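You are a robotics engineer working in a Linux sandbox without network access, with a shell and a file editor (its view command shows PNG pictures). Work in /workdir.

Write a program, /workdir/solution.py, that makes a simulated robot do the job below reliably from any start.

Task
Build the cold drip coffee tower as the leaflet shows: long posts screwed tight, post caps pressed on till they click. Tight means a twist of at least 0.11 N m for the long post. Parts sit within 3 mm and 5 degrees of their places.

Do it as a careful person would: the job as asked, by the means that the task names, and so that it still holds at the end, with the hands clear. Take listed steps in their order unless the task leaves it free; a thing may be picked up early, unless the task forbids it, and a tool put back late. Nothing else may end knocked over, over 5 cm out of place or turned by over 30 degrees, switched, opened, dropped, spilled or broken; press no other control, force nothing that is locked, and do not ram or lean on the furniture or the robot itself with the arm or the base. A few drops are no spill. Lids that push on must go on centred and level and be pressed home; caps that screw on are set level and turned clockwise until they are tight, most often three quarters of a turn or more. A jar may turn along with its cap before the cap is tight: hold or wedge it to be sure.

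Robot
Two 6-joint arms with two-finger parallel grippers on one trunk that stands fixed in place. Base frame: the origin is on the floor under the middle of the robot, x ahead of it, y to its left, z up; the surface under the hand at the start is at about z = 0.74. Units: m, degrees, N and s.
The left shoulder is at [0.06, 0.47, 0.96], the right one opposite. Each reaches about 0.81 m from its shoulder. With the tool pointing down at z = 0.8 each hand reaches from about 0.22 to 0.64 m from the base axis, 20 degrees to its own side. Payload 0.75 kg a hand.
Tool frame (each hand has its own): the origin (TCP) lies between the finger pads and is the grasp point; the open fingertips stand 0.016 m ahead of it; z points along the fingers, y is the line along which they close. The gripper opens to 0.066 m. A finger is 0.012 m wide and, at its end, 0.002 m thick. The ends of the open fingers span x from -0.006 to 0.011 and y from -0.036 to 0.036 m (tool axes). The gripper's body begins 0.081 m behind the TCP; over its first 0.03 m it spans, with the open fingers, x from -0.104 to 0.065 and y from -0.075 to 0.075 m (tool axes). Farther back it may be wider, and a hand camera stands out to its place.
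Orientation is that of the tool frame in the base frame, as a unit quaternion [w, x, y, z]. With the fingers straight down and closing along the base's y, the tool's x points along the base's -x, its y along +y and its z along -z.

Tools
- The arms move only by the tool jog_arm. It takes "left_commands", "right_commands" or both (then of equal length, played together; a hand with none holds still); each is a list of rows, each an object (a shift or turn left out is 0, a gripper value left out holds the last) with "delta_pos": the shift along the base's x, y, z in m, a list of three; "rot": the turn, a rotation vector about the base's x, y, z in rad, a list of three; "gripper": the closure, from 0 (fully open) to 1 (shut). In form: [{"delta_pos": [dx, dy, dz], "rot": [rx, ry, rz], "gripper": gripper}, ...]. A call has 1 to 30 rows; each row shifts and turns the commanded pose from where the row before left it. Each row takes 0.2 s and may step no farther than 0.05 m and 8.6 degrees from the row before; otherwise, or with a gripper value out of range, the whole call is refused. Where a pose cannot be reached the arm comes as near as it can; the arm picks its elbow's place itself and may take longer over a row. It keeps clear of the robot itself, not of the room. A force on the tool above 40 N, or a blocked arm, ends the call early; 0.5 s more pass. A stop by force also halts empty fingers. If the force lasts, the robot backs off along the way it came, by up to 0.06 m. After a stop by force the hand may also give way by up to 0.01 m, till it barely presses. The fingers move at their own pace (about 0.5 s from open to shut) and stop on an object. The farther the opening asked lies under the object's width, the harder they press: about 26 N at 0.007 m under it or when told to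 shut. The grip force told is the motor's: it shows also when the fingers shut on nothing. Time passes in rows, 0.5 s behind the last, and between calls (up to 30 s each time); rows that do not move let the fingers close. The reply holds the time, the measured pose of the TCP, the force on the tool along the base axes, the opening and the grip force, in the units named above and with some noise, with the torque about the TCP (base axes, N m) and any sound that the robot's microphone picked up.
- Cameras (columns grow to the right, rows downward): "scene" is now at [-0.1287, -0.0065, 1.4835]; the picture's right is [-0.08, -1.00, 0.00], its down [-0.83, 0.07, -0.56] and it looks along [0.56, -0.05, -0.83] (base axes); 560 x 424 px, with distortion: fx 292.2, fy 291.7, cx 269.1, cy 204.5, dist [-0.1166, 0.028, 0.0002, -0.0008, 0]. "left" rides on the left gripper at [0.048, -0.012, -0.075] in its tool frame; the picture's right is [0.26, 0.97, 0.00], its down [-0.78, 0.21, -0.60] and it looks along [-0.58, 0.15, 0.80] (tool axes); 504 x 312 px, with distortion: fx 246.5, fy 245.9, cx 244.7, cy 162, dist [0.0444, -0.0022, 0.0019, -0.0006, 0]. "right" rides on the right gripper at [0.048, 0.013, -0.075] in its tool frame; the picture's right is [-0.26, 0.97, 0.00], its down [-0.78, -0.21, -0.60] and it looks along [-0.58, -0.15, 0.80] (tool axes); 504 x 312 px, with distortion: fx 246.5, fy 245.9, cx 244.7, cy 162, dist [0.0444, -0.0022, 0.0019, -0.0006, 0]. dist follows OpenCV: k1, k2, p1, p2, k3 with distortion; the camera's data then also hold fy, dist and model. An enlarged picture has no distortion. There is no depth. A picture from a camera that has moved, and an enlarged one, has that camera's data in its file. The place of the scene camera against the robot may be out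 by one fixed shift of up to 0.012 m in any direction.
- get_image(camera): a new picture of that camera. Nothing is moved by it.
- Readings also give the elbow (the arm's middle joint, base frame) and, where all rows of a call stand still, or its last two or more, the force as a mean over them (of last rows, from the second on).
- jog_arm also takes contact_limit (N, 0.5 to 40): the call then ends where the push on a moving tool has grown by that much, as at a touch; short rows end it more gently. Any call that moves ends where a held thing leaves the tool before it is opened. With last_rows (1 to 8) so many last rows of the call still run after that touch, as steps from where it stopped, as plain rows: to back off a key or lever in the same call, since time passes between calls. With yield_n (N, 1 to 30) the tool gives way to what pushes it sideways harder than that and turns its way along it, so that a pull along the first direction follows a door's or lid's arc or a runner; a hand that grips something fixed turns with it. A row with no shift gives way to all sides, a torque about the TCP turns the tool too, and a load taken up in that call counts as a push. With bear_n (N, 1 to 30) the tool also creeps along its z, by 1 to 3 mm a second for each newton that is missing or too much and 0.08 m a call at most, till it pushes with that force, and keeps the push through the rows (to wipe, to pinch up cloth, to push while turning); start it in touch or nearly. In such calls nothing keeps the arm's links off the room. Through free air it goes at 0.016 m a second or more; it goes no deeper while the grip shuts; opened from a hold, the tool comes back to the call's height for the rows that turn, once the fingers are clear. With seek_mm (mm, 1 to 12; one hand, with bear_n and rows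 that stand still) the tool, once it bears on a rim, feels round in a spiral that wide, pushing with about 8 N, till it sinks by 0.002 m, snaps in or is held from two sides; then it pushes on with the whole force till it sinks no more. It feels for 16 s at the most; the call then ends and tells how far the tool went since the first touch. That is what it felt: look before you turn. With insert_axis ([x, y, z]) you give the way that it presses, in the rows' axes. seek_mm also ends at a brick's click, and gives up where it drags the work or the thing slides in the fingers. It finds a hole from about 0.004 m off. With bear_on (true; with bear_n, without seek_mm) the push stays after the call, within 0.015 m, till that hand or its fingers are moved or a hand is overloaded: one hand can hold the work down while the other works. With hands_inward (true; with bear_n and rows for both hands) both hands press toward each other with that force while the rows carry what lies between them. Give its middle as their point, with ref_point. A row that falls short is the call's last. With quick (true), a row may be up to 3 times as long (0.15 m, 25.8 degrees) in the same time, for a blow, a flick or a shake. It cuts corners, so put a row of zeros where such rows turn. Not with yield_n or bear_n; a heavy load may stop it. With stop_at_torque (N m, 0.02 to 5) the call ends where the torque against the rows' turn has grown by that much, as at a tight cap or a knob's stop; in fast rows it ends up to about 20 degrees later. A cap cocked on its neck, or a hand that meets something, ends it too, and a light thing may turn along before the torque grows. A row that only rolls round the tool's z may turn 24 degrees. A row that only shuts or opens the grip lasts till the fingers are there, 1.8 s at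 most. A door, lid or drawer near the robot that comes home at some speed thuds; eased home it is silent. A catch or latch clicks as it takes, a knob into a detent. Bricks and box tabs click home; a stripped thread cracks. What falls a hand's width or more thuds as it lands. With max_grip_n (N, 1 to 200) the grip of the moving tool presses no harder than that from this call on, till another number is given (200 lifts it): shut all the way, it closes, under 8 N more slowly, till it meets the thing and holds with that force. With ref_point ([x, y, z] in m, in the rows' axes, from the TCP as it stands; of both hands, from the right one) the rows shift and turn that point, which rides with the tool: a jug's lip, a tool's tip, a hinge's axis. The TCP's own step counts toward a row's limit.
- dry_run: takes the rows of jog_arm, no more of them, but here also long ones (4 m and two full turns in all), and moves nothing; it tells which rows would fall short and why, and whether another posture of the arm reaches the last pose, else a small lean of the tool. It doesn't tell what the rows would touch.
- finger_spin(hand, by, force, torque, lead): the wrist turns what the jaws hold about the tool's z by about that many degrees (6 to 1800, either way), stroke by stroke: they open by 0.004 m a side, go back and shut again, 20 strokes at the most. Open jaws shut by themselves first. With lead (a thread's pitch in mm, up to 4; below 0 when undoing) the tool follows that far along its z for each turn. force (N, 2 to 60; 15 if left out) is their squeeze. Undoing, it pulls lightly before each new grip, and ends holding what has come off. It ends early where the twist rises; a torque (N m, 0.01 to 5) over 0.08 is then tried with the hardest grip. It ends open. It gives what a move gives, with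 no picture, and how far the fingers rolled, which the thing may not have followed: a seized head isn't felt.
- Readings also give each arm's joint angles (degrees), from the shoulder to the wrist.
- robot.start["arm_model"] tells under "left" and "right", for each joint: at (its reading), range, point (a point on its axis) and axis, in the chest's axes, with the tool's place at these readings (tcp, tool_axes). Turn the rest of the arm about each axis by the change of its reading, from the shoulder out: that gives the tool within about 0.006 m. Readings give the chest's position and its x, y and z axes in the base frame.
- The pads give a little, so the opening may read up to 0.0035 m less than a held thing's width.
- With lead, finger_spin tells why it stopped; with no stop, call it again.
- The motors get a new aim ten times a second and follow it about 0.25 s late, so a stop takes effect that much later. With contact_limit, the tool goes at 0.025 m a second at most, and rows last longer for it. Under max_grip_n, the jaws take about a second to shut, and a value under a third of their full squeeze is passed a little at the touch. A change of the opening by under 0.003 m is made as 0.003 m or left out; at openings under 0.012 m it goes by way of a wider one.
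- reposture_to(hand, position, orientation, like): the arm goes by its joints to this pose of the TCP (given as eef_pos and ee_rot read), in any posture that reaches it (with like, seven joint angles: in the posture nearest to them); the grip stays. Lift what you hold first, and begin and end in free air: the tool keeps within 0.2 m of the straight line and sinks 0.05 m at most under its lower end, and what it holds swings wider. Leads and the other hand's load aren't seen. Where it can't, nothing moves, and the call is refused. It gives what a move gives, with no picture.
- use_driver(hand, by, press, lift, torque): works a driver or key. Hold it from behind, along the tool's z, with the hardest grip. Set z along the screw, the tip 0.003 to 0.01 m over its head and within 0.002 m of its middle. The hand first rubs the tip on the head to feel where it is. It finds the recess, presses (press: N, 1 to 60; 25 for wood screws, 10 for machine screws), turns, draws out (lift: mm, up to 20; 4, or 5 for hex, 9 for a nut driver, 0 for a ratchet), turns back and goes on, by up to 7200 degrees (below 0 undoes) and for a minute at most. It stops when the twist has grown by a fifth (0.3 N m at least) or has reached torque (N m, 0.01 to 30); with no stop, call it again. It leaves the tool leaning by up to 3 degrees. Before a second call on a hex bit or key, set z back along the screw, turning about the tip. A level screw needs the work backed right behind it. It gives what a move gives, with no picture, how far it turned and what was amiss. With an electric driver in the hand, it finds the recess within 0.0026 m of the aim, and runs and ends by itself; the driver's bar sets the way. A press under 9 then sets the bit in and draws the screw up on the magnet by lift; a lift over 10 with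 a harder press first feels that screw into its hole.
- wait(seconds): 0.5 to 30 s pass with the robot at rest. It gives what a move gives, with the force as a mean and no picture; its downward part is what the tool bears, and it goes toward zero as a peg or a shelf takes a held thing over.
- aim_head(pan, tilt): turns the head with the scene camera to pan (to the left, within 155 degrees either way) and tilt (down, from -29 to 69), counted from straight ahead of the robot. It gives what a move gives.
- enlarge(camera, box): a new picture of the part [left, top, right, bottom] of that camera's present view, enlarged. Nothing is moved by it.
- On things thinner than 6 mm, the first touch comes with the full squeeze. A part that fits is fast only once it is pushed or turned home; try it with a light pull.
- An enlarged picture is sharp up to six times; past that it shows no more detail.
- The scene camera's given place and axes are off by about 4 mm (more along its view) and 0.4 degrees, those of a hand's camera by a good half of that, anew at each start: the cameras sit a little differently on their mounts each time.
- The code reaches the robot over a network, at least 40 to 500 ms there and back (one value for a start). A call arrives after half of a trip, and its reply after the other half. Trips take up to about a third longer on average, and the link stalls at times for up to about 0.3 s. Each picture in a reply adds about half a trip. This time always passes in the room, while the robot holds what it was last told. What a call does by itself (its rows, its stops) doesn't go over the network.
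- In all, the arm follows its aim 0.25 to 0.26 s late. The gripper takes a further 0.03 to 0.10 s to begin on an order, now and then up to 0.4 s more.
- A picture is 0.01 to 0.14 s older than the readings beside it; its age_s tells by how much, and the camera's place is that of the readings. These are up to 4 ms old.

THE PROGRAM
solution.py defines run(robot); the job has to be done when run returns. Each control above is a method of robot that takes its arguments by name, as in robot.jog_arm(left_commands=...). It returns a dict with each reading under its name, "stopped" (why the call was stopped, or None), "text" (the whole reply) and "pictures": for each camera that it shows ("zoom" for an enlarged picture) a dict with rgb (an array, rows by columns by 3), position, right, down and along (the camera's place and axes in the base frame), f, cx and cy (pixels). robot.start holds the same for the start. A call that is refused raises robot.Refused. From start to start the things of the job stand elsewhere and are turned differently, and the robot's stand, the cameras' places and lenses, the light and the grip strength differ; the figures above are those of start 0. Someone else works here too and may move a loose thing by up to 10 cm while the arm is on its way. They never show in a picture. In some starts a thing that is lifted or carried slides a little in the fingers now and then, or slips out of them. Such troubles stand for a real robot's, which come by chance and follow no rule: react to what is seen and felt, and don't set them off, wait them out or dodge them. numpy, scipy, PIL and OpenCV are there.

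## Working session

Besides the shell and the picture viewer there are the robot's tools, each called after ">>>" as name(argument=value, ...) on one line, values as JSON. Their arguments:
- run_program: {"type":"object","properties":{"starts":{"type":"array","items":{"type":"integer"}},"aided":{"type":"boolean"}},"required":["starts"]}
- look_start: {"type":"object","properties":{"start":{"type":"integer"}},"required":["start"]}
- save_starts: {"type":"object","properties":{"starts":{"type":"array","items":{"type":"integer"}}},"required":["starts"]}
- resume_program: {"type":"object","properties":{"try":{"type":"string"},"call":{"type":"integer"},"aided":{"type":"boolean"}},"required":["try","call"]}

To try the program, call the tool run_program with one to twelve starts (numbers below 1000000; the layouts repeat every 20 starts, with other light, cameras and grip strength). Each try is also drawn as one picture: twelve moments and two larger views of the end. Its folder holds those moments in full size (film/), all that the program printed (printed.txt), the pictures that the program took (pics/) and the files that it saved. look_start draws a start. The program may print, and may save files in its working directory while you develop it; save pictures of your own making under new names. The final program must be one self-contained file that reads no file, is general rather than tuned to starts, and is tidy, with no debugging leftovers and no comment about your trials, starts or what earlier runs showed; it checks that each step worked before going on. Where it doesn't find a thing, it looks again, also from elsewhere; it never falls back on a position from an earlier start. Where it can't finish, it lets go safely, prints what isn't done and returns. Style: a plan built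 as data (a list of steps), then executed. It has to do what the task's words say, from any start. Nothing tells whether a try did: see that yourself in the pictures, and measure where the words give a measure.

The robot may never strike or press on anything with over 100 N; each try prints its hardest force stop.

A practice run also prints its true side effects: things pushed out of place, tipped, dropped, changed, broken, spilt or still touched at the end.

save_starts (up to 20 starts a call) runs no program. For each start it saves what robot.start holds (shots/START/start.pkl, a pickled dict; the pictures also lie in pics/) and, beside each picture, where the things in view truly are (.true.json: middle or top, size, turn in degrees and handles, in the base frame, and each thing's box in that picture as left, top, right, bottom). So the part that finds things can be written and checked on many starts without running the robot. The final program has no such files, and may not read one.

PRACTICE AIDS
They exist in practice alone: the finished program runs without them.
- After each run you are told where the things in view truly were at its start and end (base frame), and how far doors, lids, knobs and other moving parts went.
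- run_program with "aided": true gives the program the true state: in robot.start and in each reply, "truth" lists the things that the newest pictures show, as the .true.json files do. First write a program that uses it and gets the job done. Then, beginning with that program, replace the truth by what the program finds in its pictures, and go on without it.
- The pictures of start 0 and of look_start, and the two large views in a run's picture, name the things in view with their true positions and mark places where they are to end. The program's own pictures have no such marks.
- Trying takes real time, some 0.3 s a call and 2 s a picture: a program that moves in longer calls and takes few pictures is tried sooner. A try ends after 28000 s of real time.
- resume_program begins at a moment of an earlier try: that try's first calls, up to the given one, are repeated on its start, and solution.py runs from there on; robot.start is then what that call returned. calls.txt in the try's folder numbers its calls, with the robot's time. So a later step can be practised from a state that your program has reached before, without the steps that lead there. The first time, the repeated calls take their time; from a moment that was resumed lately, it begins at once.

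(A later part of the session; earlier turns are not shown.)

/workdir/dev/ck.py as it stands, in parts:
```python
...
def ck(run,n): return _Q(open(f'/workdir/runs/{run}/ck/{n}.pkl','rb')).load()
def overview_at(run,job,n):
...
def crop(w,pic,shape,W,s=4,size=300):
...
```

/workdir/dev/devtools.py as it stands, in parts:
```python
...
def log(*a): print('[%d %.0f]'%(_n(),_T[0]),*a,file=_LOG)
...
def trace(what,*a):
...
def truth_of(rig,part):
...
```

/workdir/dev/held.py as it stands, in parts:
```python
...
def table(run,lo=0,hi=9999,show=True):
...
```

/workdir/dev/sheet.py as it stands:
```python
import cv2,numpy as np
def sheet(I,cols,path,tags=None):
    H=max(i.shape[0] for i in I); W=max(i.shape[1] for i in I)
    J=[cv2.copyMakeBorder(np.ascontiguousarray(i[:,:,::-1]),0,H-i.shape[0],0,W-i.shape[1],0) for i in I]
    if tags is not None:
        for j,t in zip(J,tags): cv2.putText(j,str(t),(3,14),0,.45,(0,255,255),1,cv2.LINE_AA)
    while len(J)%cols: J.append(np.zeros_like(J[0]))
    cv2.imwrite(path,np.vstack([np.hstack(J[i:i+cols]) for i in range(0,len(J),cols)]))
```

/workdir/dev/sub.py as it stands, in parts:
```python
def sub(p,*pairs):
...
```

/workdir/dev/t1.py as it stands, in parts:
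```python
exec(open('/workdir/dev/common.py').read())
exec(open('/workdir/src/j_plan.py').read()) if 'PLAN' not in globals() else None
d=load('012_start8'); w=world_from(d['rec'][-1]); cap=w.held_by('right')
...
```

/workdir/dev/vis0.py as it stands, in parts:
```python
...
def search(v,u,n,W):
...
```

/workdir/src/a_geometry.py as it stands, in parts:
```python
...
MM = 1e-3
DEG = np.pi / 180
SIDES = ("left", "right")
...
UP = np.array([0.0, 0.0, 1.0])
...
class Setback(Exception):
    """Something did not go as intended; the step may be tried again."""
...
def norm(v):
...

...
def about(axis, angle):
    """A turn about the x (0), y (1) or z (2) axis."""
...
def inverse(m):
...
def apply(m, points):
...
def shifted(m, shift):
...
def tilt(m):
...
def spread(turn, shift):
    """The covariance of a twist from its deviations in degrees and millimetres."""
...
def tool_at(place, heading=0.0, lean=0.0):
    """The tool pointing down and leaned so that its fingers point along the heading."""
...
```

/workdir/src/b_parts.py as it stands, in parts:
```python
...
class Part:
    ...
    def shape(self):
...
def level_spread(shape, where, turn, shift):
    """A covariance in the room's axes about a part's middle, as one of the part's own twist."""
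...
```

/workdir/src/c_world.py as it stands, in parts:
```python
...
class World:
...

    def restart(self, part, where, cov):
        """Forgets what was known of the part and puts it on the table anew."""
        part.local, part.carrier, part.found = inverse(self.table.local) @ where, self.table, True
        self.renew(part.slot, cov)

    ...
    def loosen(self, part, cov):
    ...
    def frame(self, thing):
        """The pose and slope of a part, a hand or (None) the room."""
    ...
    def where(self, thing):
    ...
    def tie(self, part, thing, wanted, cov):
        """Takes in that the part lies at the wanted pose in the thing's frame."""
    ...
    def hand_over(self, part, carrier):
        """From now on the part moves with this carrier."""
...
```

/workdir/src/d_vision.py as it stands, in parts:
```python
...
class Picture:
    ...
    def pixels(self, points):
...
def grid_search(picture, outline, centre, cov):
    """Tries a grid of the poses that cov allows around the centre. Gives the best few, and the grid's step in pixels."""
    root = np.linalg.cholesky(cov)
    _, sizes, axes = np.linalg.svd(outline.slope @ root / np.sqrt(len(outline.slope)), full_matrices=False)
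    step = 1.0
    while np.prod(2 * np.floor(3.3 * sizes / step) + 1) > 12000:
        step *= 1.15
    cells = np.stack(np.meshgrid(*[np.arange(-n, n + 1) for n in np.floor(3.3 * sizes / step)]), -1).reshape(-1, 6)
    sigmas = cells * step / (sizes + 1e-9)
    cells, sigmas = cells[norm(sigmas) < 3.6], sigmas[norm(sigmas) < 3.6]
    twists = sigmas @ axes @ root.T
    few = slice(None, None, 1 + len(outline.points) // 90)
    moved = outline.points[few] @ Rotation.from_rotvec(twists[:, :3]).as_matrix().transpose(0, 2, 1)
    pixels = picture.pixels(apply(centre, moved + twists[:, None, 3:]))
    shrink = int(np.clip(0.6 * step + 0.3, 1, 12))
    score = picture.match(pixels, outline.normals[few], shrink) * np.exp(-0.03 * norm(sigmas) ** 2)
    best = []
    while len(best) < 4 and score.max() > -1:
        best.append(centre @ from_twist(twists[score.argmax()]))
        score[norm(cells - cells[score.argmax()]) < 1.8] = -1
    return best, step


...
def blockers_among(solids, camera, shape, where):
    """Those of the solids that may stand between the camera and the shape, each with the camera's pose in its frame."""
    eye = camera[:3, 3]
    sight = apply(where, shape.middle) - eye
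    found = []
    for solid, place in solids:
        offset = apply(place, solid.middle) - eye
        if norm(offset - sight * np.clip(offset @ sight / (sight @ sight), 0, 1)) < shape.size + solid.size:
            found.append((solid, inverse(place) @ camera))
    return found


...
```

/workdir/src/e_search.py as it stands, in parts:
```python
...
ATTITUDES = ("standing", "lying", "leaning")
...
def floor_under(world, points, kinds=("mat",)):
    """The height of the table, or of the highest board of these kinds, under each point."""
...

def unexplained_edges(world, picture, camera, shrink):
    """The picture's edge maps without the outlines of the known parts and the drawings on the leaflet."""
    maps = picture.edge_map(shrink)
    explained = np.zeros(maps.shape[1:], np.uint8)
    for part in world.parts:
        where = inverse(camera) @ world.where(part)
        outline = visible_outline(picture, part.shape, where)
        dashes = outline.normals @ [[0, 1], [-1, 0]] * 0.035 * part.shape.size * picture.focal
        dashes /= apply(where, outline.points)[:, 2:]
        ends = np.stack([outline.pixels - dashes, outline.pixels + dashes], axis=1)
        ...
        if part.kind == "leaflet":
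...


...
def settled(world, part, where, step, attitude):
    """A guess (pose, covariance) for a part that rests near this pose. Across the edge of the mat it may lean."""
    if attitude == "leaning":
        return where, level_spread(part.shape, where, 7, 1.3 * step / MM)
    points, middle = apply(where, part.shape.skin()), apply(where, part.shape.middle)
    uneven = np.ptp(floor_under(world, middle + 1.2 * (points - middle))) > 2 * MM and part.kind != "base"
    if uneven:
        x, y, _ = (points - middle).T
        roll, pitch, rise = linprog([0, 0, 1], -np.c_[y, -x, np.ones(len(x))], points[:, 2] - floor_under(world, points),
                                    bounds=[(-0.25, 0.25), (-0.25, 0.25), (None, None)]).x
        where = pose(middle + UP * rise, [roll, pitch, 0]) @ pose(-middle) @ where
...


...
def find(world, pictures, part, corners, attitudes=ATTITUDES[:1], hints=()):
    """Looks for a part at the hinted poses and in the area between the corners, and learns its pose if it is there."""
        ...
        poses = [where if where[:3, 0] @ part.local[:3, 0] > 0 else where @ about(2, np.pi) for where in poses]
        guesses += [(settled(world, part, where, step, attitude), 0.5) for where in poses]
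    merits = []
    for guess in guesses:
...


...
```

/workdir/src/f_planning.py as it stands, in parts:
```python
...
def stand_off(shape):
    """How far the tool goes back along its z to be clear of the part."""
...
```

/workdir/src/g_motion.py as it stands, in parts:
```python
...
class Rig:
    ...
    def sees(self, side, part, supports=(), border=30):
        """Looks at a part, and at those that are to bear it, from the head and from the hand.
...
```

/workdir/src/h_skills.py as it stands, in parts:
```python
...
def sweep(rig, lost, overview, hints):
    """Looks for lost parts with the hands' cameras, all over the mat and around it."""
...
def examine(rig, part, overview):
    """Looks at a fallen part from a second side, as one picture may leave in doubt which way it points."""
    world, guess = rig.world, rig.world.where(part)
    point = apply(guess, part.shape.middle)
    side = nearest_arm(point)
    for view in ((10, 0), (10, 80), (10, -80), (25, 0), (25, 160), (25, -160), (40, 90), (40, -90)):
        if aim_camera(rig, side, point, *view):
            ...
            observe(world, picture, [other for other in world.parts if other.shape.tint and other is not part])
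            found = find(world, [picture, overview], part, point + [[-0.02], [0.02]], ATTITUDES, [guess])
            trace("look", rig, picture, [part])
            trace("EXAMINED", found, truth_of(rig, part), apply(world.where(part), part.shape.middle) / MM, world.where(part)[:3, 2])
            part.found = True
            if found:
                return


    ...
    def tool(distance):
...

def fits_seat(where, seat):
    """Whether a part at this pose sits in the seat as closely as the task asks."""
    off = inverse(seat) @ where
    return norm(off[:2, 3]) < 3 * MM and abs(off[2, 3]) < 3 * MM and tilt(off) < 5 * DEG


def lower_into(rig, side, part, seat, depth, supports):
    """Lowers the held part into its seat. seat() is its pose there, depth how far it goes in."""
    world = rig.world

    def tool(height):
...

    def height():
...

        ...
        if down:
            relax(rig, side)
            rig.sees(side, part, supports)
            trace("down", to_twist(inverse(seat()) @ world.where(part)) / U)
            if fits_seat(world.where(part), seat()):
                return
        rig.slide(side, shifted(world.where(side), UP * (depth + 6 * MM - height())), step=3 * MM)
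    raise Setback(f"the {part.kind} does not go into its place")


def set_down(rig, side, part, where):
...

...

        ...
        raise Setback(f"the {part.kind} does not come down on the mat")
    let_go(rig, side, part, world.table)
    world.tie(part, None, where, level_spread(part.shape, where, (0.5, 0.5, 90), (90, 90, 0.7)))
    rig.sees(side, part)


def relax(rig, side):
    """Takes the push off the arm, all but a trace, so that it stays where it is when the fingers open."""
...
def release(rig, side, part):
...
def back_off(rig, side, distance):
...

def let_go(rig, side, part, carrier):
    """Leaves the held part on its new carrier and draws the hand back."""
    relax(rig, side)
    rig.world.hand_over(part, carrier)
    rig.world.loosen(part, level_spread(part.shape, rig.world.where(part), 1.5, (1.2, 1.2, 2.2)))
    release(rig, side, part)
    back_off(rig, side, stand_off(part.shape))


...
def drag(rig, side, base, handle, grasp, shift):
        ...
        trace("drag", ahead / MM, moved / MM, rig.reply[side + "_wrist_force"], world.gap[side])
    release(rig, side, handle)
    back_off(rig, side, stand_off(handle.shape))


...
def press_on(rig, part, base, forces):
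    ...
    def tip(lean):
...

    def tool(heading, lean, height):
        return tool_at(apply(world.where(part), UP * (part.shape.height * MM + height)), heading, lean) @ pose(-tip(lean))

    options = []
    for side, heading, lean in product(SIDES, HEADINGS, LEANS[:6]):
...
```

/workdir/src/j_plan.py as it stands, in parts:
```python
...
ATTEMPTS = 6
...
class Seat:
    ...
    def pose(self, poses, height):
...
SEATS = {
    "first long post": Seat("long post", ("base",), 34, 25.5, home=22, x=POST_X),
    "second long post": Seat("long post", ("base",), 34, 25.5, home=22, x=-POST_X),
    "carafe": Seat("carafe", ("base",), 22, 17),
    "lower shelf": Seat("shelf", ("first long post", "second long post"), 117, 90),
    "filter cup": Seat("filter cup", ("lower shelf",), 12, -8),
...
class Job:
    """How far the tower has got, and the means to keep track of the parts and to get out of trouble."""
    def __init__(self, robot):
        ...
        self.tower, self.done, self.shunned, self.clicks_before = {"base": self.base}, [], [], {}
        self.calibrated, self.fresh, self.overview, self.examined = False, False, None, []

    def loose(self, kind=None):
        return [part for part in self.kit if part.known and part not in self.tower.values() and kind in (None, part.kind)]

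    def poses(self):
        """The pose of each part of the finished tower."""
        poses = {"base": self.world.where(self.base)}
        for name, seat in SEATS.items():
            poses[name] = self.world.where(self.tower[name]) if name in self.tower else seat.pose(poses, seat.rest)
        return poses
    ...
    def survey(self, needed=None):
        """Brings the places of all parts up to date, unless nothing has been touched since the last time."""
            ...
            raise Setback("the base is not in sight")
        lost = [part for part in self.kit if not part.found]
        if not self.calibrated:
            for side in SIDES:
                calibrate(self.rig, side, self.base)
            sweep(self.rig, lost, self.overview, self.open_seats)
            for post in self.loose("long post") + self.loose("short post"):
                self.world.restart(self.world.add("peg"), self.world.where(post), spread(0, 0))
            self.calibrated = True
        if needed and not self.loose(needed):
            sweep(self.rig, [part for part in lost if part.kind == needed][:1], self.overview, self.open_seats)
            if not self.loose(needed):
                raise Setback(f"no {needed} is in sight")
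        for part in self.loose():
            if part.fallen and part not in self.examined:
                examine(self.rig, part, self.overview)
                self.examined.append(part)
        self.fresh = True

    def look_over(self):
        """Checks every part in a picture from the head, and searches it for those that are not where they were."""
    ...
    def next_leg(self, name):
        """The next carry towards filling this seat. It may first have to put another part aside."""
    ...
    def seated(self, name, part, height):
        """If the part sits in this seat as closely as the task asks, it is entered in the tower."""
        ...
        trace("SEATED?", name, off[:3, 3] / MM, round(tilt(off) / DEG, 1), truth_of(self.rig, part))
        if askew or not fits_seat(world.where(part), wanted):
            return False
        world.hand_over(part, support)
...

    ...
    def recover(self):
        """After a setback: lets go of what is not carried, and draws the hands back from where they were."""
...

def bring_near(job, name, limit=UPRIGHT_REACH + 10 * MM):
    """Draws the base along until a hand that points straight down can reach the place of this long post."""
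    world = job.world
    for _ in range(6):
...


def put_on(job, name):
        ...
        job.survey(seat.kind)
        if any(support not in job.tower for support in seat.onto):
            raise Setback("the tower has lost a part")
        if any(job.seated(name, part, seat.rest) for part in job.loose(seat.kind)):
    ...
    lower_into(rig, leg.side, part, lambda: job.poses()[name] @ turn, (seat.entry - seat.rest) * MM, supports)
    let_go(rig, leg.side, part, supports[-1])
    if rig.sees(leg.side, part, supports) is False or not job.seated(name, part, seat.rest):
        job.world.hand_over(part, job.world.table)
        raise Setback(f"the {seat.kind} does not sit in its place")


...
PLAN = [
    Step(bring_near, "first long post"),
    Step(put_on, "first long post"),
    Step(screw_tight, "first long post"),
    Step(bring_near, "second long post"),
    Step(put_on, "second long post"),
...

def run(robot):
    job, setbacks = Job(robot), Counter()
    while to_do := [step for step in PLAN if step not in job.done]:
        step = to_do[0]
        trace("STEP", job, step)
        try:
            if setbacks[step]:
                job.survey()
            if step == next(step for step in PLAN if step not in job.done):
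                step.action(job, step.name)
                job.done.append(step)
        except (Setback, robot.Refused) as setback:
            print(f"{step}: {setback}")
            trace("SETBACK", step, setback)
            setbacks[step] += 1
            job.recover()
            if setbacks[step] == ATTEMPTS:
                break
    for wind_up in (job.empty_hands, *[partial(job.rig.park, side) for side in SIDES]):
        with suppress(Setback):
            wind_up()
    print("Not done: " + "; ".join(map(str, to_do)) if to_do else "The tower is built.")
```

```bash
cd /workdir && diff -rq src src_bak_021; cat dev/mk.sh; cat src/a_geometry.py; python3 - <<'E'
import glob,re
n=0
for f in sorted(glob.glob('runs/0[12][0-9]_*/log.txt')):
    if int(f[5:8])<17: continue
    L=open(f).read().split('\n')
    for i,l in enumerate(L):
        if 'SEATED?' in l and 'look' in L[i-1] and 'look' in L[i-2]:
            kind=l.split('SEATED? ')[1].split(' [')[0].replace('first ','').replace('second ','').replace('lower ','').replace('upper ','').replace(' ','')[:6]
            t=L[i-1]+' '+L[i-2]; n+=1
            if not re.search(r'(?<!!)\*'+kind,t): print(f[5:17],l[:70],'|',t[:200])
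print(n)
E
```

```text
#!/bin/sh
# usage: mk.sh experiment.py
cd /workdir; cat src/[a-y]_*.py "$@" dev/devtools.py > solution.py; python3 -m py_compile solution.py
"""Builds the cold drip coffee tower.

The job is the list PLAN near the end of this file. Parts are found by fitting their outlines to camera
pictures. Every fit goes into one Kalman filter, which learns the errors of the arms and cameras along with
the places of the parts. Lengths are in metres and angles in radians; twists are (turn, shift).
"""
from collections import Counter
from contextlib import contextmanager, suppress
from dataclasses import dataclass, field
from functools import partial
from itertools import product
from typing import Callable, NamedTuple

import cv2
import numpy as np
from scipy.optimize import linprog
from scipy.spatial import ConvexHull
from scipy.spatial.transform import Rotation

MM = 1e-3
DEG = np.pi / 180
SIDES = ("left", "right")
OTHER = {"left": "right", "right": "left"}
UP = np.array([0.0, 0.0, 1.0])
TABLE_TOP = 0.740


class Setback(Exception):
    """Something did not go as intended; the step may be tried again."""


# ---------------------------------------------------------------- rigid geometry

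def norm(v):
    return np.linalg.norm(v, axis=-1)


def pose(place=(0, 0, 0), turn=(0, 0, 0)):
    """The 4 x 4 pose with this position and rotation vector."""
    m = np.eye(4)
    m[:3, :3] = cv2.Rodrigues(np.array(turn, float))[0]
    m[:3, 3] = place
    return m


def about(axis, angle):
    """A turn about the x (0), y (1) or z (2) axis."""
    m = np.eye(4)
    i, j = (axis + 1) % 3, (axis + 2) % 3
    m[i, i] = m[j, j] = np.cos(angle)
    m[j, i] = np.sin(angle)
    m[i, j] = -m[j, i]
    return m


def inverse(m):
    out = np.eye(4)
    out[:3, :3] = m[:3, :3].T
    out[:3, 3] = -m[:3, :3].T @ m[:3, 3]
    return out


def apply(m, points):
    return points @ m[:3, :3].T + m[:3, 3]


def shifted(m, shift):
    out = m.copy()
    out[..., :3, 3] += shift
    return out


def rotation_vector(r):
    axis = np.array([r[2, 1] - r[1, 2], r[0, 2] - r[2, 0], r[1, 0] - r[0, 1]]) / 2
    sine, cosine = norm(axis), (np.trace(r[:3, :3]) - 1) / 2
    if sine < 1e-6:
        return axis if cosine > 0 else cv2.Rodrigues(r[:3, :3].copy())[0].ravel()
    return axis / sine * np.arctan2(sine, cosine)


def from_twist(twist):
    return pose(twist[3:], twist[:3])


def to_twist(m):
    return np.r_[rotation_vector(m), m[:3, 3]]


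def adjoint(m):
    """Carries twists from the frame m into the frame in which m is given."""
    r, (x, y, z) = m[:3, :3], m[:3, 3]
    out = np.zeros((6, 6))
    out[:3, :3] = out[3:, 3:] = r
    out[3:, :3] = np.array([[0, -z, y], [z, 0, -x], [-y, x, 0]]) @ r
    return out


def between(a, b, share):
    turn = rotation_vector(b[:3, :3] @ a[:3, :3].T)
    out = pose(turn=turn * share) @ a
    out[:3, 3] = a[:3, 3] + share * (b[:3, 3] - a[:3, 3])
    return out


def tilt(m):
    return np.arccos(np.clip(m[2, 2], -1, 1))


def spread(turn, shift):
    """The covariance of a twist from its deviations in degrees and millimetres."""
    return np.diag(np.r_[np.broadcast_to(turn, 3) * DEG, np.broadcast_to(shift, 3) * MM] ** 2)


# ---------------------------------------------------------------- the arms

SHOULDER = {"left": np.array([0.06, 0.47, 0.96]), "right": np.array([0.06, -0.47, 0.96])}
UPPER_ARM, FOREARM, HAND = np.hypot(0.3, 0.05955), 0.3, 0.1997
ELBOW_OFFSET = np.arctan2(0.05955, 0.3)
JOINT_LOW = np.array([-120, -80, 25, -120, 12, -170]) * DEG
JOINT_HIGH = np.array([120, 66, 160, 120, 122, 170]) * DEG
FULL_OPENING = 0.066
PAD_AHEAD = 4 * MM


def forward(side, q):
    """The tool's pose, and the twist that each joint gives it (base frame, one column a joint)."""
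    waist = about(2, q[0])
    elbow = SHOULDER[side] + (waist @ about(1, q[1] + ELBOW_OFFSET))[:3, 2] * UPPER_ARM
    forearm = waist @ about(1, q[1] + q[2])
    wrist = elbow + forearm[:3, 2] * FOREARM
    rolled = forearm @ about(2, q[3])
    tool = rolled @ about(1, q[4]) @ about(2, q[5])
    tool[:3, 3] = wrist + tool[:3, 2] * HAND
    axes = np.array([UP, waist[:3, 1], waist[:3, 1], forearm[:3, 2], rolled[:3, 1], tool[:3, 2]])
    pivots = np.array([SHOULDER[side], SHOULDER[side], elbow, wrist, wrist, wrist])
    return tool, np.vstack([axes.T, np.cross(pivots, axes).T])


def joints_for(side, tools):
    """Joint angles for one tool pose or a stack of them. Out of reach, the elbow comes out straight."""
    r = tools[..., :3, :3]
    d = tools[..., :3, 3] - r[..., 2] * HAND - SHOULDER[side]
    bend = np.arccos(np.clip((norm(d) ** 2 - UPPER_ARM ** 2 - FOREARM ** 2) / (2 * UPPER_ARM * FOREARM), -1, 1))
    waist = np.arctan2(d[..., 1], d[..., 0])
    lift = (np.arctan2(norm(d[..., :2]), d[..., 2])
            - np.arctan2(FOREARM * np.sin(bend), UPPER_ARM + FOREARM * np.cos(bend)))
    cw, sw, cf, sf = np.cos(waist), np.sin(waist), np.cos(lift + bend), np.sin(lift + bend)
    forearm = np.stack([np.stack([cw * cf, sw * cf, -sf], -1), np.stack([-sw, cw, 0 * cw], -1),
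                        np.stack([cw * sf, sw * sf, cf], -1)], -2)
    w = forearm @ r
    return np.stack([waist, lift - ELBOW_OFFSET, bend + ELBOW_OFFSET, np.arctan2(w[..., 1, 2], w[..., 0, 2]),
                     np.arccos(np.clip(w[..., 2, 2], -1, 1)), np.arctan2(w[..., 2, 1], -w[..., 2, 0])], -1)


def within_limits(q):
    return np.all((q >= JOINT_LOW) & (q <= JOINT_HIGH), axis=-1)


def tool_at(place, heading=0.0, lean=0.0):
    """The tool pointing down and leaned so that its fingers point along the heading."""
    return pose(place) @ about(2, heading) @ about(1, np.pi - lean)


def links(side, q):
    """Shoulder, elbow and wrist."""
    tool = forward(side, q)[0]
    elbow = SHOULDER[side] + (about(2, q[0]) @ about(1, q[1] + ELBOW_OFFSET))[:3, 2] * UPPER_ARM
    return np.array([SHOULDER[side], elbow, tool[:3, 3] - tool[:3, 2] * HAND])


class Block:
    """A convex piece of the robot between two sections (z, x from, x to, y from, y to), in millimetres."""

    def __init__(self, *sections, spacing=21):
        ends = MM * np.array([[[x0, y0, z], [x1, y0, z], [x1, y1, z], [x0, y1, z]] for z, x0, x1, y0, y1 in sections])
        corners = ends.reshape(-1, 3)
        self.faces = ConvexHull(corners).equations
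        self.middle = corners.mean(axis=0)
        self.size = norm(corners - self.middle).max()
        counts = [int(np.ceil(norm(edge).max() / MM / spacing)) + 1
                  for edge in (ends[:, 1] - ends[:, 0], ends[:, 3] - ends[:, 0], ends[1] - ends[0])]
        u, v, w = [grid.reshape(-1, 1) for grid in np.meshgrid(*[np.linspace(0, 1, n) for n in counts])]
        first, last = [(1 - v) * ((1 - u) * e[0] + u * e[1]) + v * ((1 - u) * e[3] + u * e[2]) for e in ends]
        self.skin = ((1 - w) * first + w * last)[(u * (1 - u) * v * (1 - v) * w * (1 - w) == 0).ravel()]

    def hides(self, points, eye, grown):
        """Which points this block, grown by so many millimetres, hides from the eye."""
        beyond = points @ self.faces[:, :3].T + self.faces[:, 3] - grown * MM
        rate = (eye - points) @ self.faces[:, :3].T + 1e-12
        enters = np.where(rate < 0, -beyond / rate, 0).max(axis=1)
        leaves = np.where(rate > 0, -beyond / rate, 1).min(axis=1)
        return np.maximum(enters, 0) < np.minimum(leaves, 1)


FINGER_BLOCKS = [Block((16, -6, 6, 0, 3), (-42, -18, 19, 1, 23), spacing=11),
                 Block((-42, -22, 22, 1, 26), (-81, -22, 22, 0, 28), spacing=15)]
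BODY_BLOCKS = [Block((-78, -24, 24, -75, 75), (-120, -24, 24, -75, 75)),
               Block((-72, 38, 66, -26, 26), (-100, 38, 66, -26, 26)),
               Block((-88, -106, -50, -26, 26), (-150, -106, -25, -26, 26)),
               Block((-120, -30, 30, -32, 32), (-225, -30, 30, -32, 32))]
LINK_BLOCK = Block((-40, -45, 45, -45, 45), (340, -45, 45, -45, 45))
TRUNK_BLOCK = Block((740, -22, 173, -600, 600), (850, -22, 173, -600, 600))


def finger_blocks(gap):
    """The blocks of both fingers, each with its pose in the tool frame."""
    return [(block, about(2, angle) @ pose([0, gap / 2, 0])) for block in FINGER_BLOCKS for angle in (0, np.pi)]


def hand_points(gap):
    return np.vstack([apply(where, block.skin) for block, where in finger_blocks(gap)]
                     + [block.skin for block in BODY_BLOCKS])


def frame_along(start, end):
    """A pose at start whose z points to end."""
    z = (end - start) / norm(end - start)
    return pose(start) @ about(2, np.arctan2(z[1], z[0])) @ about(1, np.arccos(np.clip(z[2], -1, 1)))

363
```

```bash
cd /workdir && cat dev/sub.py && python3 - <<'E'
exec(open('dev/sub.py').read())
sub('src/c_world.py',
('''    def restart(self, part, where, cov):
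        """Forgets what was known of the part and puts it on the table anew."""
        part.local, part.carrier, part.found = inverse(self.table.local) @ where, self.table, True
''','''    def restart(self, part, where, cov, carrier=None):
        """Forgets what was known of the part and puts it anew on the table or on another carrier."""
        part.carrier, part.found = carrier or self.table, True
        part.local = inverse(self.where(part.carrier)) @ where
'''))
sub('src/e_search.py',
('''def unexplained_edges(''','''def cocked_poses(shape, seat):
    """The poses in which a part may have stuck on its way into a seat."""
    return [shifted(seat, UP * rise) @ pose(shape.middle, lean * about(2, a)[:3, 0]) @ pose(-shape.middle)
            for rise, lean in ((6 * MM, 10 * DEG), (14 * MM, 24 * DEG)) for a in np.arange(8) * np.pi / 4]


def unexplained_edges('''),
('''        guesses += [(settled(world, part, where, step, attitude), 0.5) for where in poses]
''','''        if attitude == "leaning":
            poses += [where for hint in hints for where in cocked_poses(part.shape, hint)]
        guesses += [(settled(world, part, where, step, attitude), 0.5) for where in poses]
'''))
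sub('src/h_skills.py',
('''    """Looks at a fallen part from a second side, as one picture may leave in doubt which way it points."""
    world, guess = rig.world, rig.world.where(part)
''','''    """Looks at a fallen part from a second side, as one picture may leave in doubt which way it points.

    It counts as lost if view after view does not show it."""
    world, guess, misses = rig.world, rig.world.where(part), 0
'''),
('''            found = find(world, [picture, overview], part, point + [[-0.02], [0.02]], ATTITUDES, [guess])
            trace("look", rig, picture, [part])
            trace("EXAMINED", found, truth_of(rig, part), apply(world.where(part), part.shape.middle) / MM, world.where(part)[:3, 2])
            part.found = True
            if found:
                return
''','''            if find(world, [picture, overview], part, point + [[-0.02], [0.02]], ATTITUDES, [guess]):
                trace("look", rig, picture, [part])
                trace("EXAMINED", True, truth_of(rig, part), apply(world.where(part), part.shape.middle) / MM, world.where(part)[:3, 2])
                return
            trace("look", rig, picture, [part])
            trace("EXAMINED", False)
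            part.found, misses = True, misses + 1
    part.found = misses < 4
'''),
('''def fits_seat(where, seat):
    """Whether a part at this pose sits in the seat as closely as the task asks."""
    off = inverse(seat) @ where
    return norm(off[:2, 3]) < 3 * MM and abs(off[2, 3]) < 3 * MM and tilt(off) < 5 * DEG


''',''),
('''    """Lowers the held part into its seat. seat() is its pose there, depth how far it goes in."""
''','''    """Lowers the held part until it will settle in its seat. seat() is its pose there, depth how far it goes in."""
'''),
('''            if fits_seat(world.where(part), seat()):
''','''            if height() < 2.5 * MM + depth / 6 and norm((world.where(part) - seat())[:2, 3]) < 13 * MM:
'''),
('''    let_go(rig, side, part, world.table)
    world.tie(part, None, where, level_spread(part.shape, where, (0.5, 0.5, 90), (90, 90, 0.7)))
''','''    relax(rig, side)
    world.hand_over(part, world.table)
    world.loosen(part, level_spread(part.shape, where, 1.5, (1.2, 1.2, 2.2)))
    world.tie(part, None, where, level_spread(part.shape, where, (0.5, 0.5, 90), (90, 90, 0.7)))
    let_go(rig, side, part)
'''),
('''def let_go(rig, side, part, carrier):
    """Leaves the held part on its new carrier and draws the hand back."""
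    relax(rig, side)
    rig.world.hand_over(part, carrier)
    rig.world.loosen(part, level_spread(part.shape, rig.world.where(part), 1.5, (1.2, 1.2, 2.2)))
    release''','''def let_go(rig, side, part):
    release'''),
('''    release(rig, side, handle)
    back_off(rig, side, stand_off(handle.shape))
''','''    let_go(rig, side, handle)
'''),
('''    def tool(heading, lean, height):
        return tool_at(apply(world.where(part), UP * (part.shape.height * MM + height)), heading, lean) @ pose(-tip(lean))
''','''    def tool(heading, lean, height):
        above_top = apply(world.where(part), UP * (part.shape.height * MM + height))
        return tool_at(above_top, heading, lean) @ pose(-tip(lean))
'''))
sub('src/j_plan.py',
('''        self.calibrated, self.fresh, self.overview, self.examined = False, False, None, []

    def loose(self, kind=None):
        return [part for part in self.kit if part.known and part not in self.tower.values() and kind in (None, part.kind)]
''','''        self.calibrated, self.fresh, self.overview, self.examined = False, False, None, []
        self.troubles = (Setback, robot.Refused, np.linalg.LinAlgError)

    def loose(self, kind=None):
        return [part for part in self.kit
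                if part.known and part not in self.tower.values() and kind in (None, part.kind)]

    def lost(self, kind=None):
        return [part for part in self.kit if not part.found and kind in (None, part.kind)]
'''),
('''        lost = [part for part in self.kit if not part.found]
        if not self.calibrated:''','''        if not self.calibrated:'''),
('''            sweep(self.rig, lost, self.overview, self.open_seats)
''','''            sweep(self.rig, self.lost(), self.overview, self.open_seats)
'''),
('''        if needed and not self.loose(needed):
            sweep(self.rig, [part for part in lost if part.kind == needed][:1], self.overview, self.open_seats)
            if not self.loose(needed):
                raise Setback(f"no {needed} is in sight")
        for part in self.loose():
            if part.fallen and part not in self.examined:
                examine(self.rig, part, self.overview)
                self.examined.append(part)
        self.fresh = True
''','''        self.examine_fallen()
        if needed and not self.loose(needed):
            sweep(self.rig, self.lost(needed)[:1], self.overview, self.open_seats)
            self.examine_fallen()
            if not self.loose(needed):
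                raise Setback(f"no {needed} is in sight")
        self.fresh = True

    def examine_fallen(self):
        for part in self.loose():
            if part.fallen and part not in self.examined:
                examine(self.rig, part, self.overview)
                self.examined += [part] * part.found
'''),
('''        if askew or not fits_seat(world.where(part), wanted):
''','''        if askew or max(norm(off[:2, 3]), abs(off[2, 3])) > 3 * MM or tilt(off) > 5 * DEG:
'''),
('''

def bring_near(''','''
    def manages(self, purpose, action):
        """Carries out an action and tells whether it worked. If not, it prints why and gets out of the trouble."""
        try:
            action()
        except self.troubles as trouble:
            print(f"{purpose}: {trouble}")
            trace("SETBACK", purpose, trouble)
            with suppress(*self.troubles):
                self.recover()
            return False
        return True


def bring_near('''),
('''        if any(support not in job.tower for support in seat.onto):
''','''        if any(earlier not in job.tower for earlier in list(SEATS)[:list(SEATS).index(name)]):
'''),
('''    let_go(rig, leg.side, part, supports[-1])
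    if rig.sees(leg.side, part, supports) is False or not job.seated(name, part, seat.rest):
''','''    job.world.restart(part, job.poses()[name] @ turn, spread(1.5, (1.5, 1.5, 2.5)), supports[-1])
    let_go(rig, leg.side, part)
    if not (rig.sees(leg.side, part, supports) and job.seated(name, part, seat.rest)):
'''),
('''def run(robot):
    job, setbacks = Job(robot), Counter()
    while to_do := [step for step in PLAN if step not in job.done]:
        step = to_do[0]
        trace("STEP", job, step)
        try:
            if setbacks[step]:
                job.survey()
            if step == next(step for step in PLAN if step not in job.done):
                step.action(job, step.name)
                job.done.append(step)
        except (Setback, robot.Refused) as setback:
            print(f"{step}: {setback}")
            trace("SETBACK", step, setback)
            setbacks[step] += 1
            job.recover()
            if setbacks[step] == ATTEMPTS:
                break
    for wind_up in (job.empty_hands, *[partial(job.rig.park, side) for side in SIDES]):
        with suppress(Setback):
            wind_up()
    print("Not done: " + "; ".join(map(str, to_do)) if to_do else "The tower is built.")
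''','''def to_do(job):
    return [step for step in PLAN if step not in job.done]


def take_step(job, step, again):
    """Carries out a step. Before a further try it looks at everything anew, which may bring earlier steps back."""
    if again:
        job.survey()
    if step == to_do(job)[0]:
        step.action(job, step.name)
        job.done.append(step)


def run(robot):
    job, setbacks = Job(robot), Counter()
    while to_do(job) and ATTEMPTS not in setbacks.values():
        step = to_do(job)[0]
        trace("STEP", job, step)
        if not job.manages(step, partial(take_step, job, step, setbacks[step] > 0)):
            setbacks[step] += 1
    for action in (job.empty_hands, *[partial(job.rig.park, side) for side in SIDES]):
        for _ in range(ATTEMPTS):
            if job.manages("clear the hands", action):
                break
    print("Not done: " + "; ".join(map(str, to_do(job))) if to_do(job) else "The tower is built.")
'''))
sub('src/d_vision.py',
('''"""Tries a grid of the poses that cov allows around the centre. Gives the best few, and the grid's step in pixels."""''','''"""Tries a grid of the poses that cov allows around the centre. Gives the best few and the step in pixels."""'''),
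('''"""Those of the solids that may stand between the camera and the shape, each with the camera's pose in its frame."""''','''"""The solids that may stand between the camera and the shape, each with the camera's pose in its frame."""'''))
sub('src/e_search.py',
('''        roll, pitch, rise = linprog([0, 0, 1], -np.c_[y, -x, np.ones(len(x))], points[:, 2] - floor_under(world, points),
''','''        heights = points[:, 2] - floor_under(world, points)
        roll, pitch, rise = linprog([0, 0, 1], -np.c_[y, -x, np.ones(len(x))], heights,
'''))
E
cat dev/devtools.py | head -120; cat dev/x0.py; cat dev/t27.py; ls runs/022_start56/ck runs/022_start56/ov | tr '\n' ' '
```

```text
def sub(p,*pairs):
    p='/workdir/'+p; s=open(p).read()
    for a,b in pairs:
        assert a in s,(p,a); s=s.replace(a,b)
    open(p,'w').write(s)


# ======== dev only
import pickle, time, threading, os, sys, traceback, types
np.set_printoptions(precision=2,suppress=True,linewidth=220)
KIND={'drip tower base':'base','small carafe':'carafe','tower shelf':'shelf','wooden lid':'lid','post cap':'cap','grey drying mat':'mat','coffee tower leaflet':'leaflet'}
U=np.repeat([DEG,MM],3)
_L=[]; _REC=[]; _OFF=[0]
os.makedirs('ov',exist_ok=True); os.makedirs('ck',exist_ok=True)
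_LOG=open('log.txt','w',buffering=1)
def _n(): return len(_CALLS)+_OFF[0]
def log(*a): print('[%d %.0f]'%(_n(),_T[0]),*a,file=_LOG)
_CALLS=[]; _T=[0]
class _P(pickle.Pickler):
    def persistent_id(s,o):
        if isinstance(o,Spy): return 'robot'
        if isinstance(o,(type,types.FunctionType)) and _G.get(o.__name__) is o: return o.__name__
class _Q(pickle.Unpickler):
    def persistent_load(s,n): return s.robot if n=='robot' else _G[n]
def trace(what,*a):
    if what=='fit': _L.append(a[1:])
    elif what in('tint','board'): pass
    elif what=='look':
        rig,pic,subj=a; w=rig.world
        im=np.clip(pic.rgb,0,255).astype(np.uint8); big=im.shape[1]>600
        if big: cv2.imwrite('ov/%03d_raw.png'%_n(),im[:,:,::-1])
        last=list({id(x[0]):x for x in _L if x[0].found}.values()) if big or len(_L)>20 else list(_L)
        for part,fit,bl,mv in last:
            for x,y in visible_outline(pic,part.shape,fit.where,bl).pixels: cv2.circle(im,(int(x*16),int(y*16)),10,(0,255,0) if fit.good else (255,0,0),-1,cv2.LINE_AA,4)
        cv2.imwrite('ov/%03d.jpg'%_n(),im[:,:,::-1],[cv2.IMWRITE_JPEG_QUALITY,85])
        log('look',pic.camera,int(pic.focal),' '.join('%s%s%s:%.2f/%d/%.1f'%('MOVED ' if mv else '' if f.good else '!','*' if p in subj else '',p.kind.replace(' ','')[:6],f.support,f.count,f.surprise) for p,f,bl,mv in last))
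        _REC.append(dict(call=_n(),camera=pic.camera,given=pic.given,focal=pic.focal,centre=pic.centre,joints=dict(w.joints),reading=dict(w.reading),gap=dict(w.gap),cam=w.camera(pic)[0],ways={h:rig.ways[h].copy() for h in SIDES},
            parts=[(p.kind,w.where(p),p.carrier if p.carrier in SIDES else None) for p in w.parts],fits=[(w.parts.index(p) if p in w.parts else -1,f.where,f.support,f.count,f.good) for p,f,bl,mv in last]))
        _L.clear()
    elif what=='follow':
        rig,side,path=a; r=rig.world.reading[side]; q=joints_for(side,r); want=forward(side,path[-1])[0]
        log('  move',side,len(path),'q',np.round(q/DEG).astype(int),'dq',(q-path[-1])/DEG,'dp',np.round((r-want)[:3,3]/MM,1),'w',''.join('-0+'[int(v)+1] for v in rig.ways[side]),'F',np.round(rig.reply[side+'_wrist_force']).astype(int),rig.reply['stopped'] or '')
    elif what=='SURVEY':
        job=a[0]; w=job.world
        log('SURVEY lost',[p.kind for p in w.stock if not p.found],'tower',len(job.tower),' | '.join('%s %s'%(p.kind[:7],np.round(apply(w.where(p),p.shape.middle)/MM).astype(int))+(' t%d'%(tilt(w.where(p))/DEG) if tilt(w.where(p))>.06 else '') for p in [job.base]+job.kit if p.found and (p is job.base or p not in job.tower.values())))
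    elif what=='LEG':
        job,leg=a; w=job.world; t=w.where(leg.part)@leg.grasp; e=leg.end@leg.grasp
        log('LEG',leg.part.kind,leg.side,'RELAY' if leg.relay else '','cost %.1f'%leg.cost,'grasp lean %.0f'%(np.arccos(np.clip(-leg.grasp[2,2],-1,1))/DEG),'from',np.round(w.where(leg.part)[:3,3]/MM),np.round(joints_for(leg.side,t)/DEG),'to',np.round(leg.end[:3,3]/MM),np.round(joints_for(leg.side,e)/DEG))
    elif what=='STEP':
        job,step=a; log('STEP',step,'cpu %.0f'%time.process_time())
        with open('ck/%d.pkl'%_n(),'wb') as f:
            reply=job.rig.reply; job.rig.reply={k:v for k,v in reply.items() if k!='pictures'}
            lenses=job.rig.lenses; job.rig.lenses={c:{k:v for k,v in d.items() if k!='rgb'} for c,d in lenses.items()}
            _P(f).dump(job); job.rig.reply=reply; job.rig.lenses=lenses
        if str(step)==_G.get('STOP_AT'): raise SystemExit
    else: log(what,*a)
class Spy:
    def __init__(s,r): s._r=r; s.start=r.start; s.Refused=r.Refused; s.truth=r.start.get('truth')
    def __getattr__(s,n):
        f=getattr(s._r,n)
        def g(**k):
            r=f(**k); _T[0]=r.get('time_s',_T[0])
            if r.get('truth'): s.truth=r['truth']
            _CALLS.append((n,k,{a:b for a,b in r.items() if a!='pictures'}))
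            if n not in('jog_arm','enlarge','get_image') or r.get('stopped') or 'heard' in r or len(k)>1 and n=='jog_arm': log('CALL',n,{a:b for a,b in k.items() if 'commands' not in a},' | '.join(l for l in r['text'].split('\n') if not l.startswith(('left_','right_','chest','head pan','time_s','truth'))))
            return r
        return g
def truth_of(rig,part):
    c=apply(rig.world.where(part),part.shape.middle)
    ts=[t for t in (rig.robot.truth or []) if KIND.get(t['name'],t['name'])==part.kind and 'centre' in t]
    if not ts: return None
    t=min(ts,key=lambda t:norm(c-t['centre'])); return '%s true %s tilt %s yaw %s est-true %s tilt %.1f'%(part.kind,t['centre'],t.get('tilt'),t.get('yaw'),np.round((c-t['centre'])/MM,1),tilt(rig.world.where(part))/DEG)
def calib(w):
    for h in SIDES: log(h,w.state[w.arm_error[h]]/DEG,'cam',w.state[w.camera_error[h]]/U,'+-',np.sqrt(np.diag(w.cov))[w.camera_error[h]]/U)
    log('scene',w.state[w.camera_error['scene']]/U,'table',to_twist(w.table.local)/U)
_G=globals(); _run=run; _init=Job.__init__
if _G.get('CKPT'):
    def _resume(job,robot):
        import io,base64,zlib
        q=_Q(io.BytesIO(zlib.decompress(base64.b64decode(CKPT)))); q.robot=robot; job.__dict__.update(q.load().__dict__); _OFF[0]=CKCALL
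        log('resumed; pose differences',[np.round((read_pose(robot.start,h)-job.world.reading[h])[:3,3]/MM,1) for h in SIDES] if 'left_eef_pos' in robot.start else list(robot.start))
    Job.__init__=_resume
def run(robot):
    def dump(): pickle.dump(dict(calls=_CALLS,rec=_REC,off=_OFF[0]),open('rec.pkl','wb'))
    def bark():
        print('WATCHDOG',flush=True)
        for f in sys._current_frames().values(): traceback.print_stack(f,file=sys.stdout)
        sys.stdout.flush(); dump(); os._exit(3)
    cv2.setNumThreads(1)
    t=threading.Timer(int(_G.get('DOG',6000)),bark); t.daemon=True; t.start(); t0=time.time()
    try: _run(Spy(robot))
    except SystemExit: pass
    except Exception: traceback.print_exc(file=_LOG); print(traceback.format_exc()[-600:])
    finally: t.cancel(); dump(); log('end real %.0f cpu %.0f'%(time.time()-t0,time.process_time()))
# re-finds all parts in the first overview of runs
exec(open('/workdir/dev/ck.py').read())
import re
for run in sys.argv[1:]:
    n=sorted(int(f.split('/')[-1][:-4]) for f in glob.glob(f'/workdir/runs/{run}/ck/*.pkl'))[0]
    job=ck(run,n); w=job.world; d=load(run); k=min(int(f.split('/')[-1][:3]) for f in glob.glob(f'/workdir/runs/{run}/ov/*_raw.png')); pic=overview_at(run,job,k)
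    r=[r for r in d['rec'] if r['call']==k][0]
    w.state[w.camera_error['scene']]=to_twist(inverse(r['given'])@r['cam']); w.cov[w.camera_error['scene'],w.camera_error['scene']]=spread(.1,1)
    for b in job.boards:
        for kind,W,c in r['parts']:
            if kind==b.kind: w.restart(b,W,spread(.2,1))
    job.rig.park=lambda s:None; job.rig.overview=lambda a:pic; job.examined=[]
    t=time.time(); job.look_over(); out=[]
    for p in [job.base]+job.kit:
        if not p.found: out.append('LOST '+p.kind); continue
        W=w.where(p); m=apply(W,p.shape.middle); old=min([(norm(apply(V,p.shape.middle)-m),V[:3,2]@W[:3,2]) for kind,V,c in r['parts'] if kind==p.kind] or [(9,1)])
        if old[0]>.004 or old[1]<.99 or p.fallen: out.append('%s %s %s'%(p.kind,np.round(m/MM),W[:3,2]))
    print(run,'%.0fs'%(time.time()-t),out,flush=True)
runs/022_start56/ck: 132.pkl 196.pkl 2.pkl 205.pkl 246.pkl 349.pkl 397.pkl 446.pkl 491.pkl 54.pkl 555.pkl 584.pkl 610.pkl 645.pkl 680.pkl 714.pkl 748.pkl  runs/022_start56/ov: 013.jpg 013_raw.png 015.jpg 016.jpg 018.jpg 019.jpg 021.jpg 022.jpg 024.jpg 025.jpg 028.jpg 029.jpg 031.jpg 032.jpg 035.jpg 036.jpg 038.jpg 039.jpg 041.jpg 042.jpg 044.jpg 045.jpg 048.jpg 049.jpg 051.jpg 052.jpg 054.jpg 057.jpg 058.jpg 061.jpg 062.jpg 067.jpg 068.jpg 071.jpg 072.jpg 074.jpg 075.jpg 082.jpg 083.jpg 092.jpg 092_raw.png 095.jpg 096.jpg 099.jpg 100.jpg 105.jpg 106.jpg 109.jpg 110.jpg 112.jpg 113.jpg 115.jpg 116.jpg 125.jpg 126.jpg 131.jpg 132.jpg 134.jpg 135.jpg 138.jpg 139.jpg 148.jpg 149.jpg 158.jpg 159.jpg 168.jpg 169.jpg 178.jpg 179.jpg 195.jpg 196.jpg 205.jpg 205_raw.png 207.jpg 208.jpg 211.jpg 212.jpg 217.jpg 218.jpg 221.jpg 222.jpg 225.jpg 226.jpg 228.jpg 229.jpg 239.jpg 240.jpg 245.jpg 246.jpg 250.jpg 251.jpg 254.jpg 255.jpg 264.jpg 265.jpg 275.jpg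 276.jpg 285.jpg 286.jpg 296.jpg 297.jpg 312.jpg 313.jpg 329.jpg 330.jpg 348.jpg 349.jpg 358.jpg 358_raw.png 361.jpg 362.jpg 365.jpg 366.jpg 370.jpg 371.jpg 374.jpg 375.jpg 377.jpg 378.jpg 380.jpg 381.jpg 390.jpg 391.jpg 396.jpg 397.jpg 406.jpg 406_raw.png 409.jpg 410.jpg 413.jpg 414.jpg 419.jpg 420.jpg 423.jpg 424.jpg 426.jpg 427.jpg 429.jpg 430.jpg 439.jpg 440.jpg 445.jpg 446.jpg 455.jpg 455_raw.png 457.jpg 458.jpg 461.jpg 462.jpg 465.jpg 466.jpg 469.jpg 470.jpg 472.jpg 473.jpg 475.jpg 476.jpg 484.jpg 485.jpg 490.jpg 491.jpg 500.jpg 500_raw.png 503.jpg 504.jpg 507.jpg 508.jpg 513.jpg 514.jpg 517.jpg 518.jpg 520.jpg 521.jpg 523.jpg 524.jpg 533.jpg 534.jpg 537.jpg 538.jpg 550.jpg 551.jpg 552.jpg 553.jpg 564.jpg 564_raw.png 566.jpg 567.jpg 574.jpg 575.jpg 584.jpg 584_raw.png 586.jpg 588.jpg 590.jpg 592.jpg 595.jpg 597.jpg 601.jpg 604.jpg 606.jpg 619.jpg 619_raw.png 621.jpg 623.jpg 625.jpg 627.jpg 630.jpg 632.jpg 636.jpg 639.jpg 641.jpg 654.jpg 654_raw.png 656.jpg 658.jpg 660.jpg 662.jpg 665.jpg 667.jpg 671.jpg 674.jpg 676.jpg 689.jpg 689_raw.png 691.jpg 693.jpg 695.jpg 697.jpg 700.jpg 702.jpg 706.jpg 709.jpg 711.jpg 723.jpg 723_raw.png 725.jpg 727.jpg 729.jpg 731.jpg 734.jpg 736.jpg 740.jpg 743.jpg 745.jpg 757.jpg 757_raw.png 759.jpg 761.jpg 763.jpg 765.jpg 767.jpg 769.jpg 771.jpg 774.jpg 776.jpg 777.jpg 
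```

```bash
cd /workdir && cat dev/common.py | head -20; cat > dev/t28.py <<'E'
exec(open('/workdir/dev/ck.py').read())
run='022_start56'
for n,k in ((584,619),(610,654)):
    job=ck(run,n); w=job.world; pic=overview_at(run,job,k)
    job.rig.park=lambda s:None; job.rig.overview=lambda a:pic
    t=time.time(); job.look_over()
    p=[p for p in job.kit if p.kind=='filter cup'][0]
    print(time.time()-t, p.found, apply(w.where(p),p.shape.middle)/MM, tilt(w.where(p))/DEG, list(job.tower))
    if p.found:
        cv2.imwrite('/workdir/pics/a.png',crop(w,pic,p.shape,w.where(p),3,500)[:,:,::-1])
        leg=job.next_leg('filter cup'); print(leg.cost,leg.side,leg.relay,np.arccos(-leg.grasp[2,2])/DEG)
E
OMP_NUM_THREADS=1 timeout 500 python3 dev/t28.py
```

```text
import sys,pickle,time,glob,json; sys.path.insert(0,'/workdir/dev')
from sheet import sheet
for _f in sorted(glob.glob('/workdir/src/[a-y]_*.py')): exec(compile(open(_f).read(),_f,'exec'))
from scipy.spatial.transform import Rotation as Ro
np.set_printoptions(precision=2,suppress=True,linewidth=220)
KIND={'drip tower base':'base','small carafe':'carafe','tower shelf':'shelf','wooden lid':'lid','post cap':'cap','grey drying mat':'mat','coffee tower leaflet':'leaflet'}
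def rpose(r,h):
    w,x,y,z=r[h+'_ee_rot']; m=pose(r[h+'_eef_pos']); m[:3,:3]=Ro.from_quat([x,y,z,w]).as_matrix(); return m
def rj(r,h): return np.radians(np.array(r[h+'_joint angles'])[[0,1,3,4,5,6]])*([-1,1,1,-1,1,-1] if h=='left' else 1)
L=[]
def trace(what,*a):
    if what=="fit": L.append(a[1:])
def draw(pic,L):
    im=pic.rgb.copy(); im[pic.covered>0]//=2
    for part,fit,ok in L:
        for x,y in visible_outline(pic,part.shape,fit.where)[0]: cv2.circle(im,(int(x*16),int(y*16)),12,(0,255,0) if ok else (255,0,0),-1,cv2.LINE_AA,4)
    return im
U=np.repeat([DEG,MM],3)
def load(run):
    d=pickle.load(open(f'/workdir/runs/{run}/rec.pkl','rb'))
19.788944721221924 True [412.82 -31.6  888.56] 28.392162173017105 ['base', 'first long post', 'second long post', 'carafe', 'lower shelf']
0.8065392247457432 right False 30.00000000000083
20.713476181030273 True [412.2  -32.27 887.25] 24.35077901806806 ['base', 'first long post', 'second long post', 'carafe', 'lower shelf']
0.7871700295345979 right False 30.000000000000906
```

View /workdir/pics/a.png

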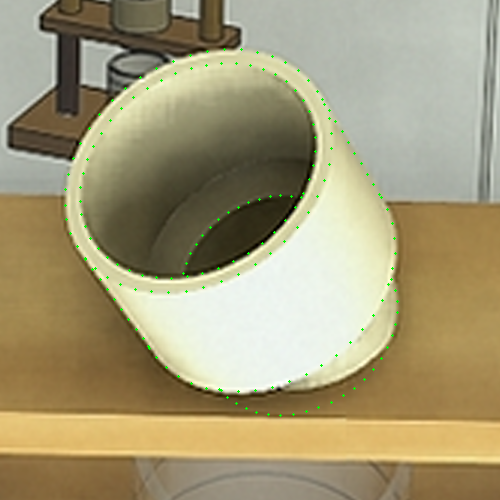

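```bash
cd /workdir && ls dev; grep -l CKPT dev/* ; cat dev/rs.sh dev/mkres.py 2>/dev/null; sed -n '584,586p' runs/022_start56/calls.txt | cut -c1-200
```

```text
body.py
cal.pkl
cal.py
cal2.py
cal3.py
cal4.pkl
cal4.py
cal5.py
cal6.py
ck.py
ckload.py
common.py
devtools.py
devtools_old.py
dims.py
dog.py
e1.py
e2.py
e3.py
e4.py
found0.pkl
found1.pkl
found10.pkl
found11.pkl
found12.pkl
found13.pkl
found14.pkl
found15.pkl
found16.pkl
found17.pkl
found18.pkl
found19.pkl
found2.pkl
found3.pkl
found4.pkl
found5.pkl
found6.pkl
found7.pkl
found8.pkl
found9.pkl
fr.py
fr2.py
fv.py
held.py
hough.py
kin.py
lagfit.py
lagfit2.py
lg.sh
mk.sh
ov.py
prof2.py
profile.py
reach.py
replay0.py
rings.py
rings.sh
shapefit.py
sheet.py
stemfit.py
sub.py
t1.py
t10.py
t11.py
t12.py
t13.py
t14.py
t15.py
t16.py
t17.py
t18.py
t19.py
t2.py
t20.py
t21.py
t22.py
t23.py
t24.py
t25.py
t26.py
t27.py
t28.py
t3.py
t4.py
t5.py
t6.py
t7.py
t8.py
t9.py
views.pkl
vis0.py
x0.py
x1.py
x2.py
x3.py
x4.py
x5.py
zoom.py
dev/devtools.py
584 955.1 s enlarge
585 974.5 s jog_arm
586 974.8 s enlarge
```

```bash
cd /workdir && cat dev/ckload.py; cat dev/x5.py | cut -c1-200 | head; grep -n "STEP" runs/022_start56/log.txt | sed -n 10,16p
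```

```text
import io,types
class _Q(pickle.Unpickler):
    def persistent_load(s,n): return None if n=='robot' else globals()[n]
def ckload(run,call=None):
    fs=sorted(glob.glob(f'/workdir/runs/{run}/ck/*.pkl'),key=lambda f:int(f.split('/')[-1][:-4]))
    f=fs[-1] if call is None else f'/workdir/runs/{run}/ck/{call}.pkl'
    return _Q(open(f,'rb')).load()
def probe(rig,side,out):
    def free(tool):
        a=rig.aim[side]
        r=rig.robot._r.dry_run(**{side+'_commands':[{'delta_pos':(tool-a)[:3,3].tolist(),'rot':rotation_vector(tool[:3,:3]@a[:3,:3].T).tolist()}]})
        return r
    s=1 if side=='left' else -1
    for y in (0.0,0.15,0.3,0.47):
        for z,head,lean,roll in ((.78,0,0,0),(.78,0,0,90),(.78,0,0,160),(.86,0,0,0),(.95,0,0,0),(.78,0,-30,0),(.8,0,40,0),(.8,0,75,0),(.85,0,75,0),(.9,0,75,0)):
            res=[]
            start=tool_at([.42,s*y,z],head*DEG,lean*DEG)@about(2,roll*DEG)
435:[491 788] STEP put on: stem filter cpu 107
515:[555 906] STEP put on: stem filter cpu 117
533:[584 951] STEP put on: filter cup cpu 149
557:[610 1156] STEP put on: filter cup cpu 263
584:[645 1363] STEP put on: filter cup cpu 392
611:[680 1569] STEP put on: filter cup cpu 520
638:[714 1774] STEP put on: filter cup cpu 647
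```

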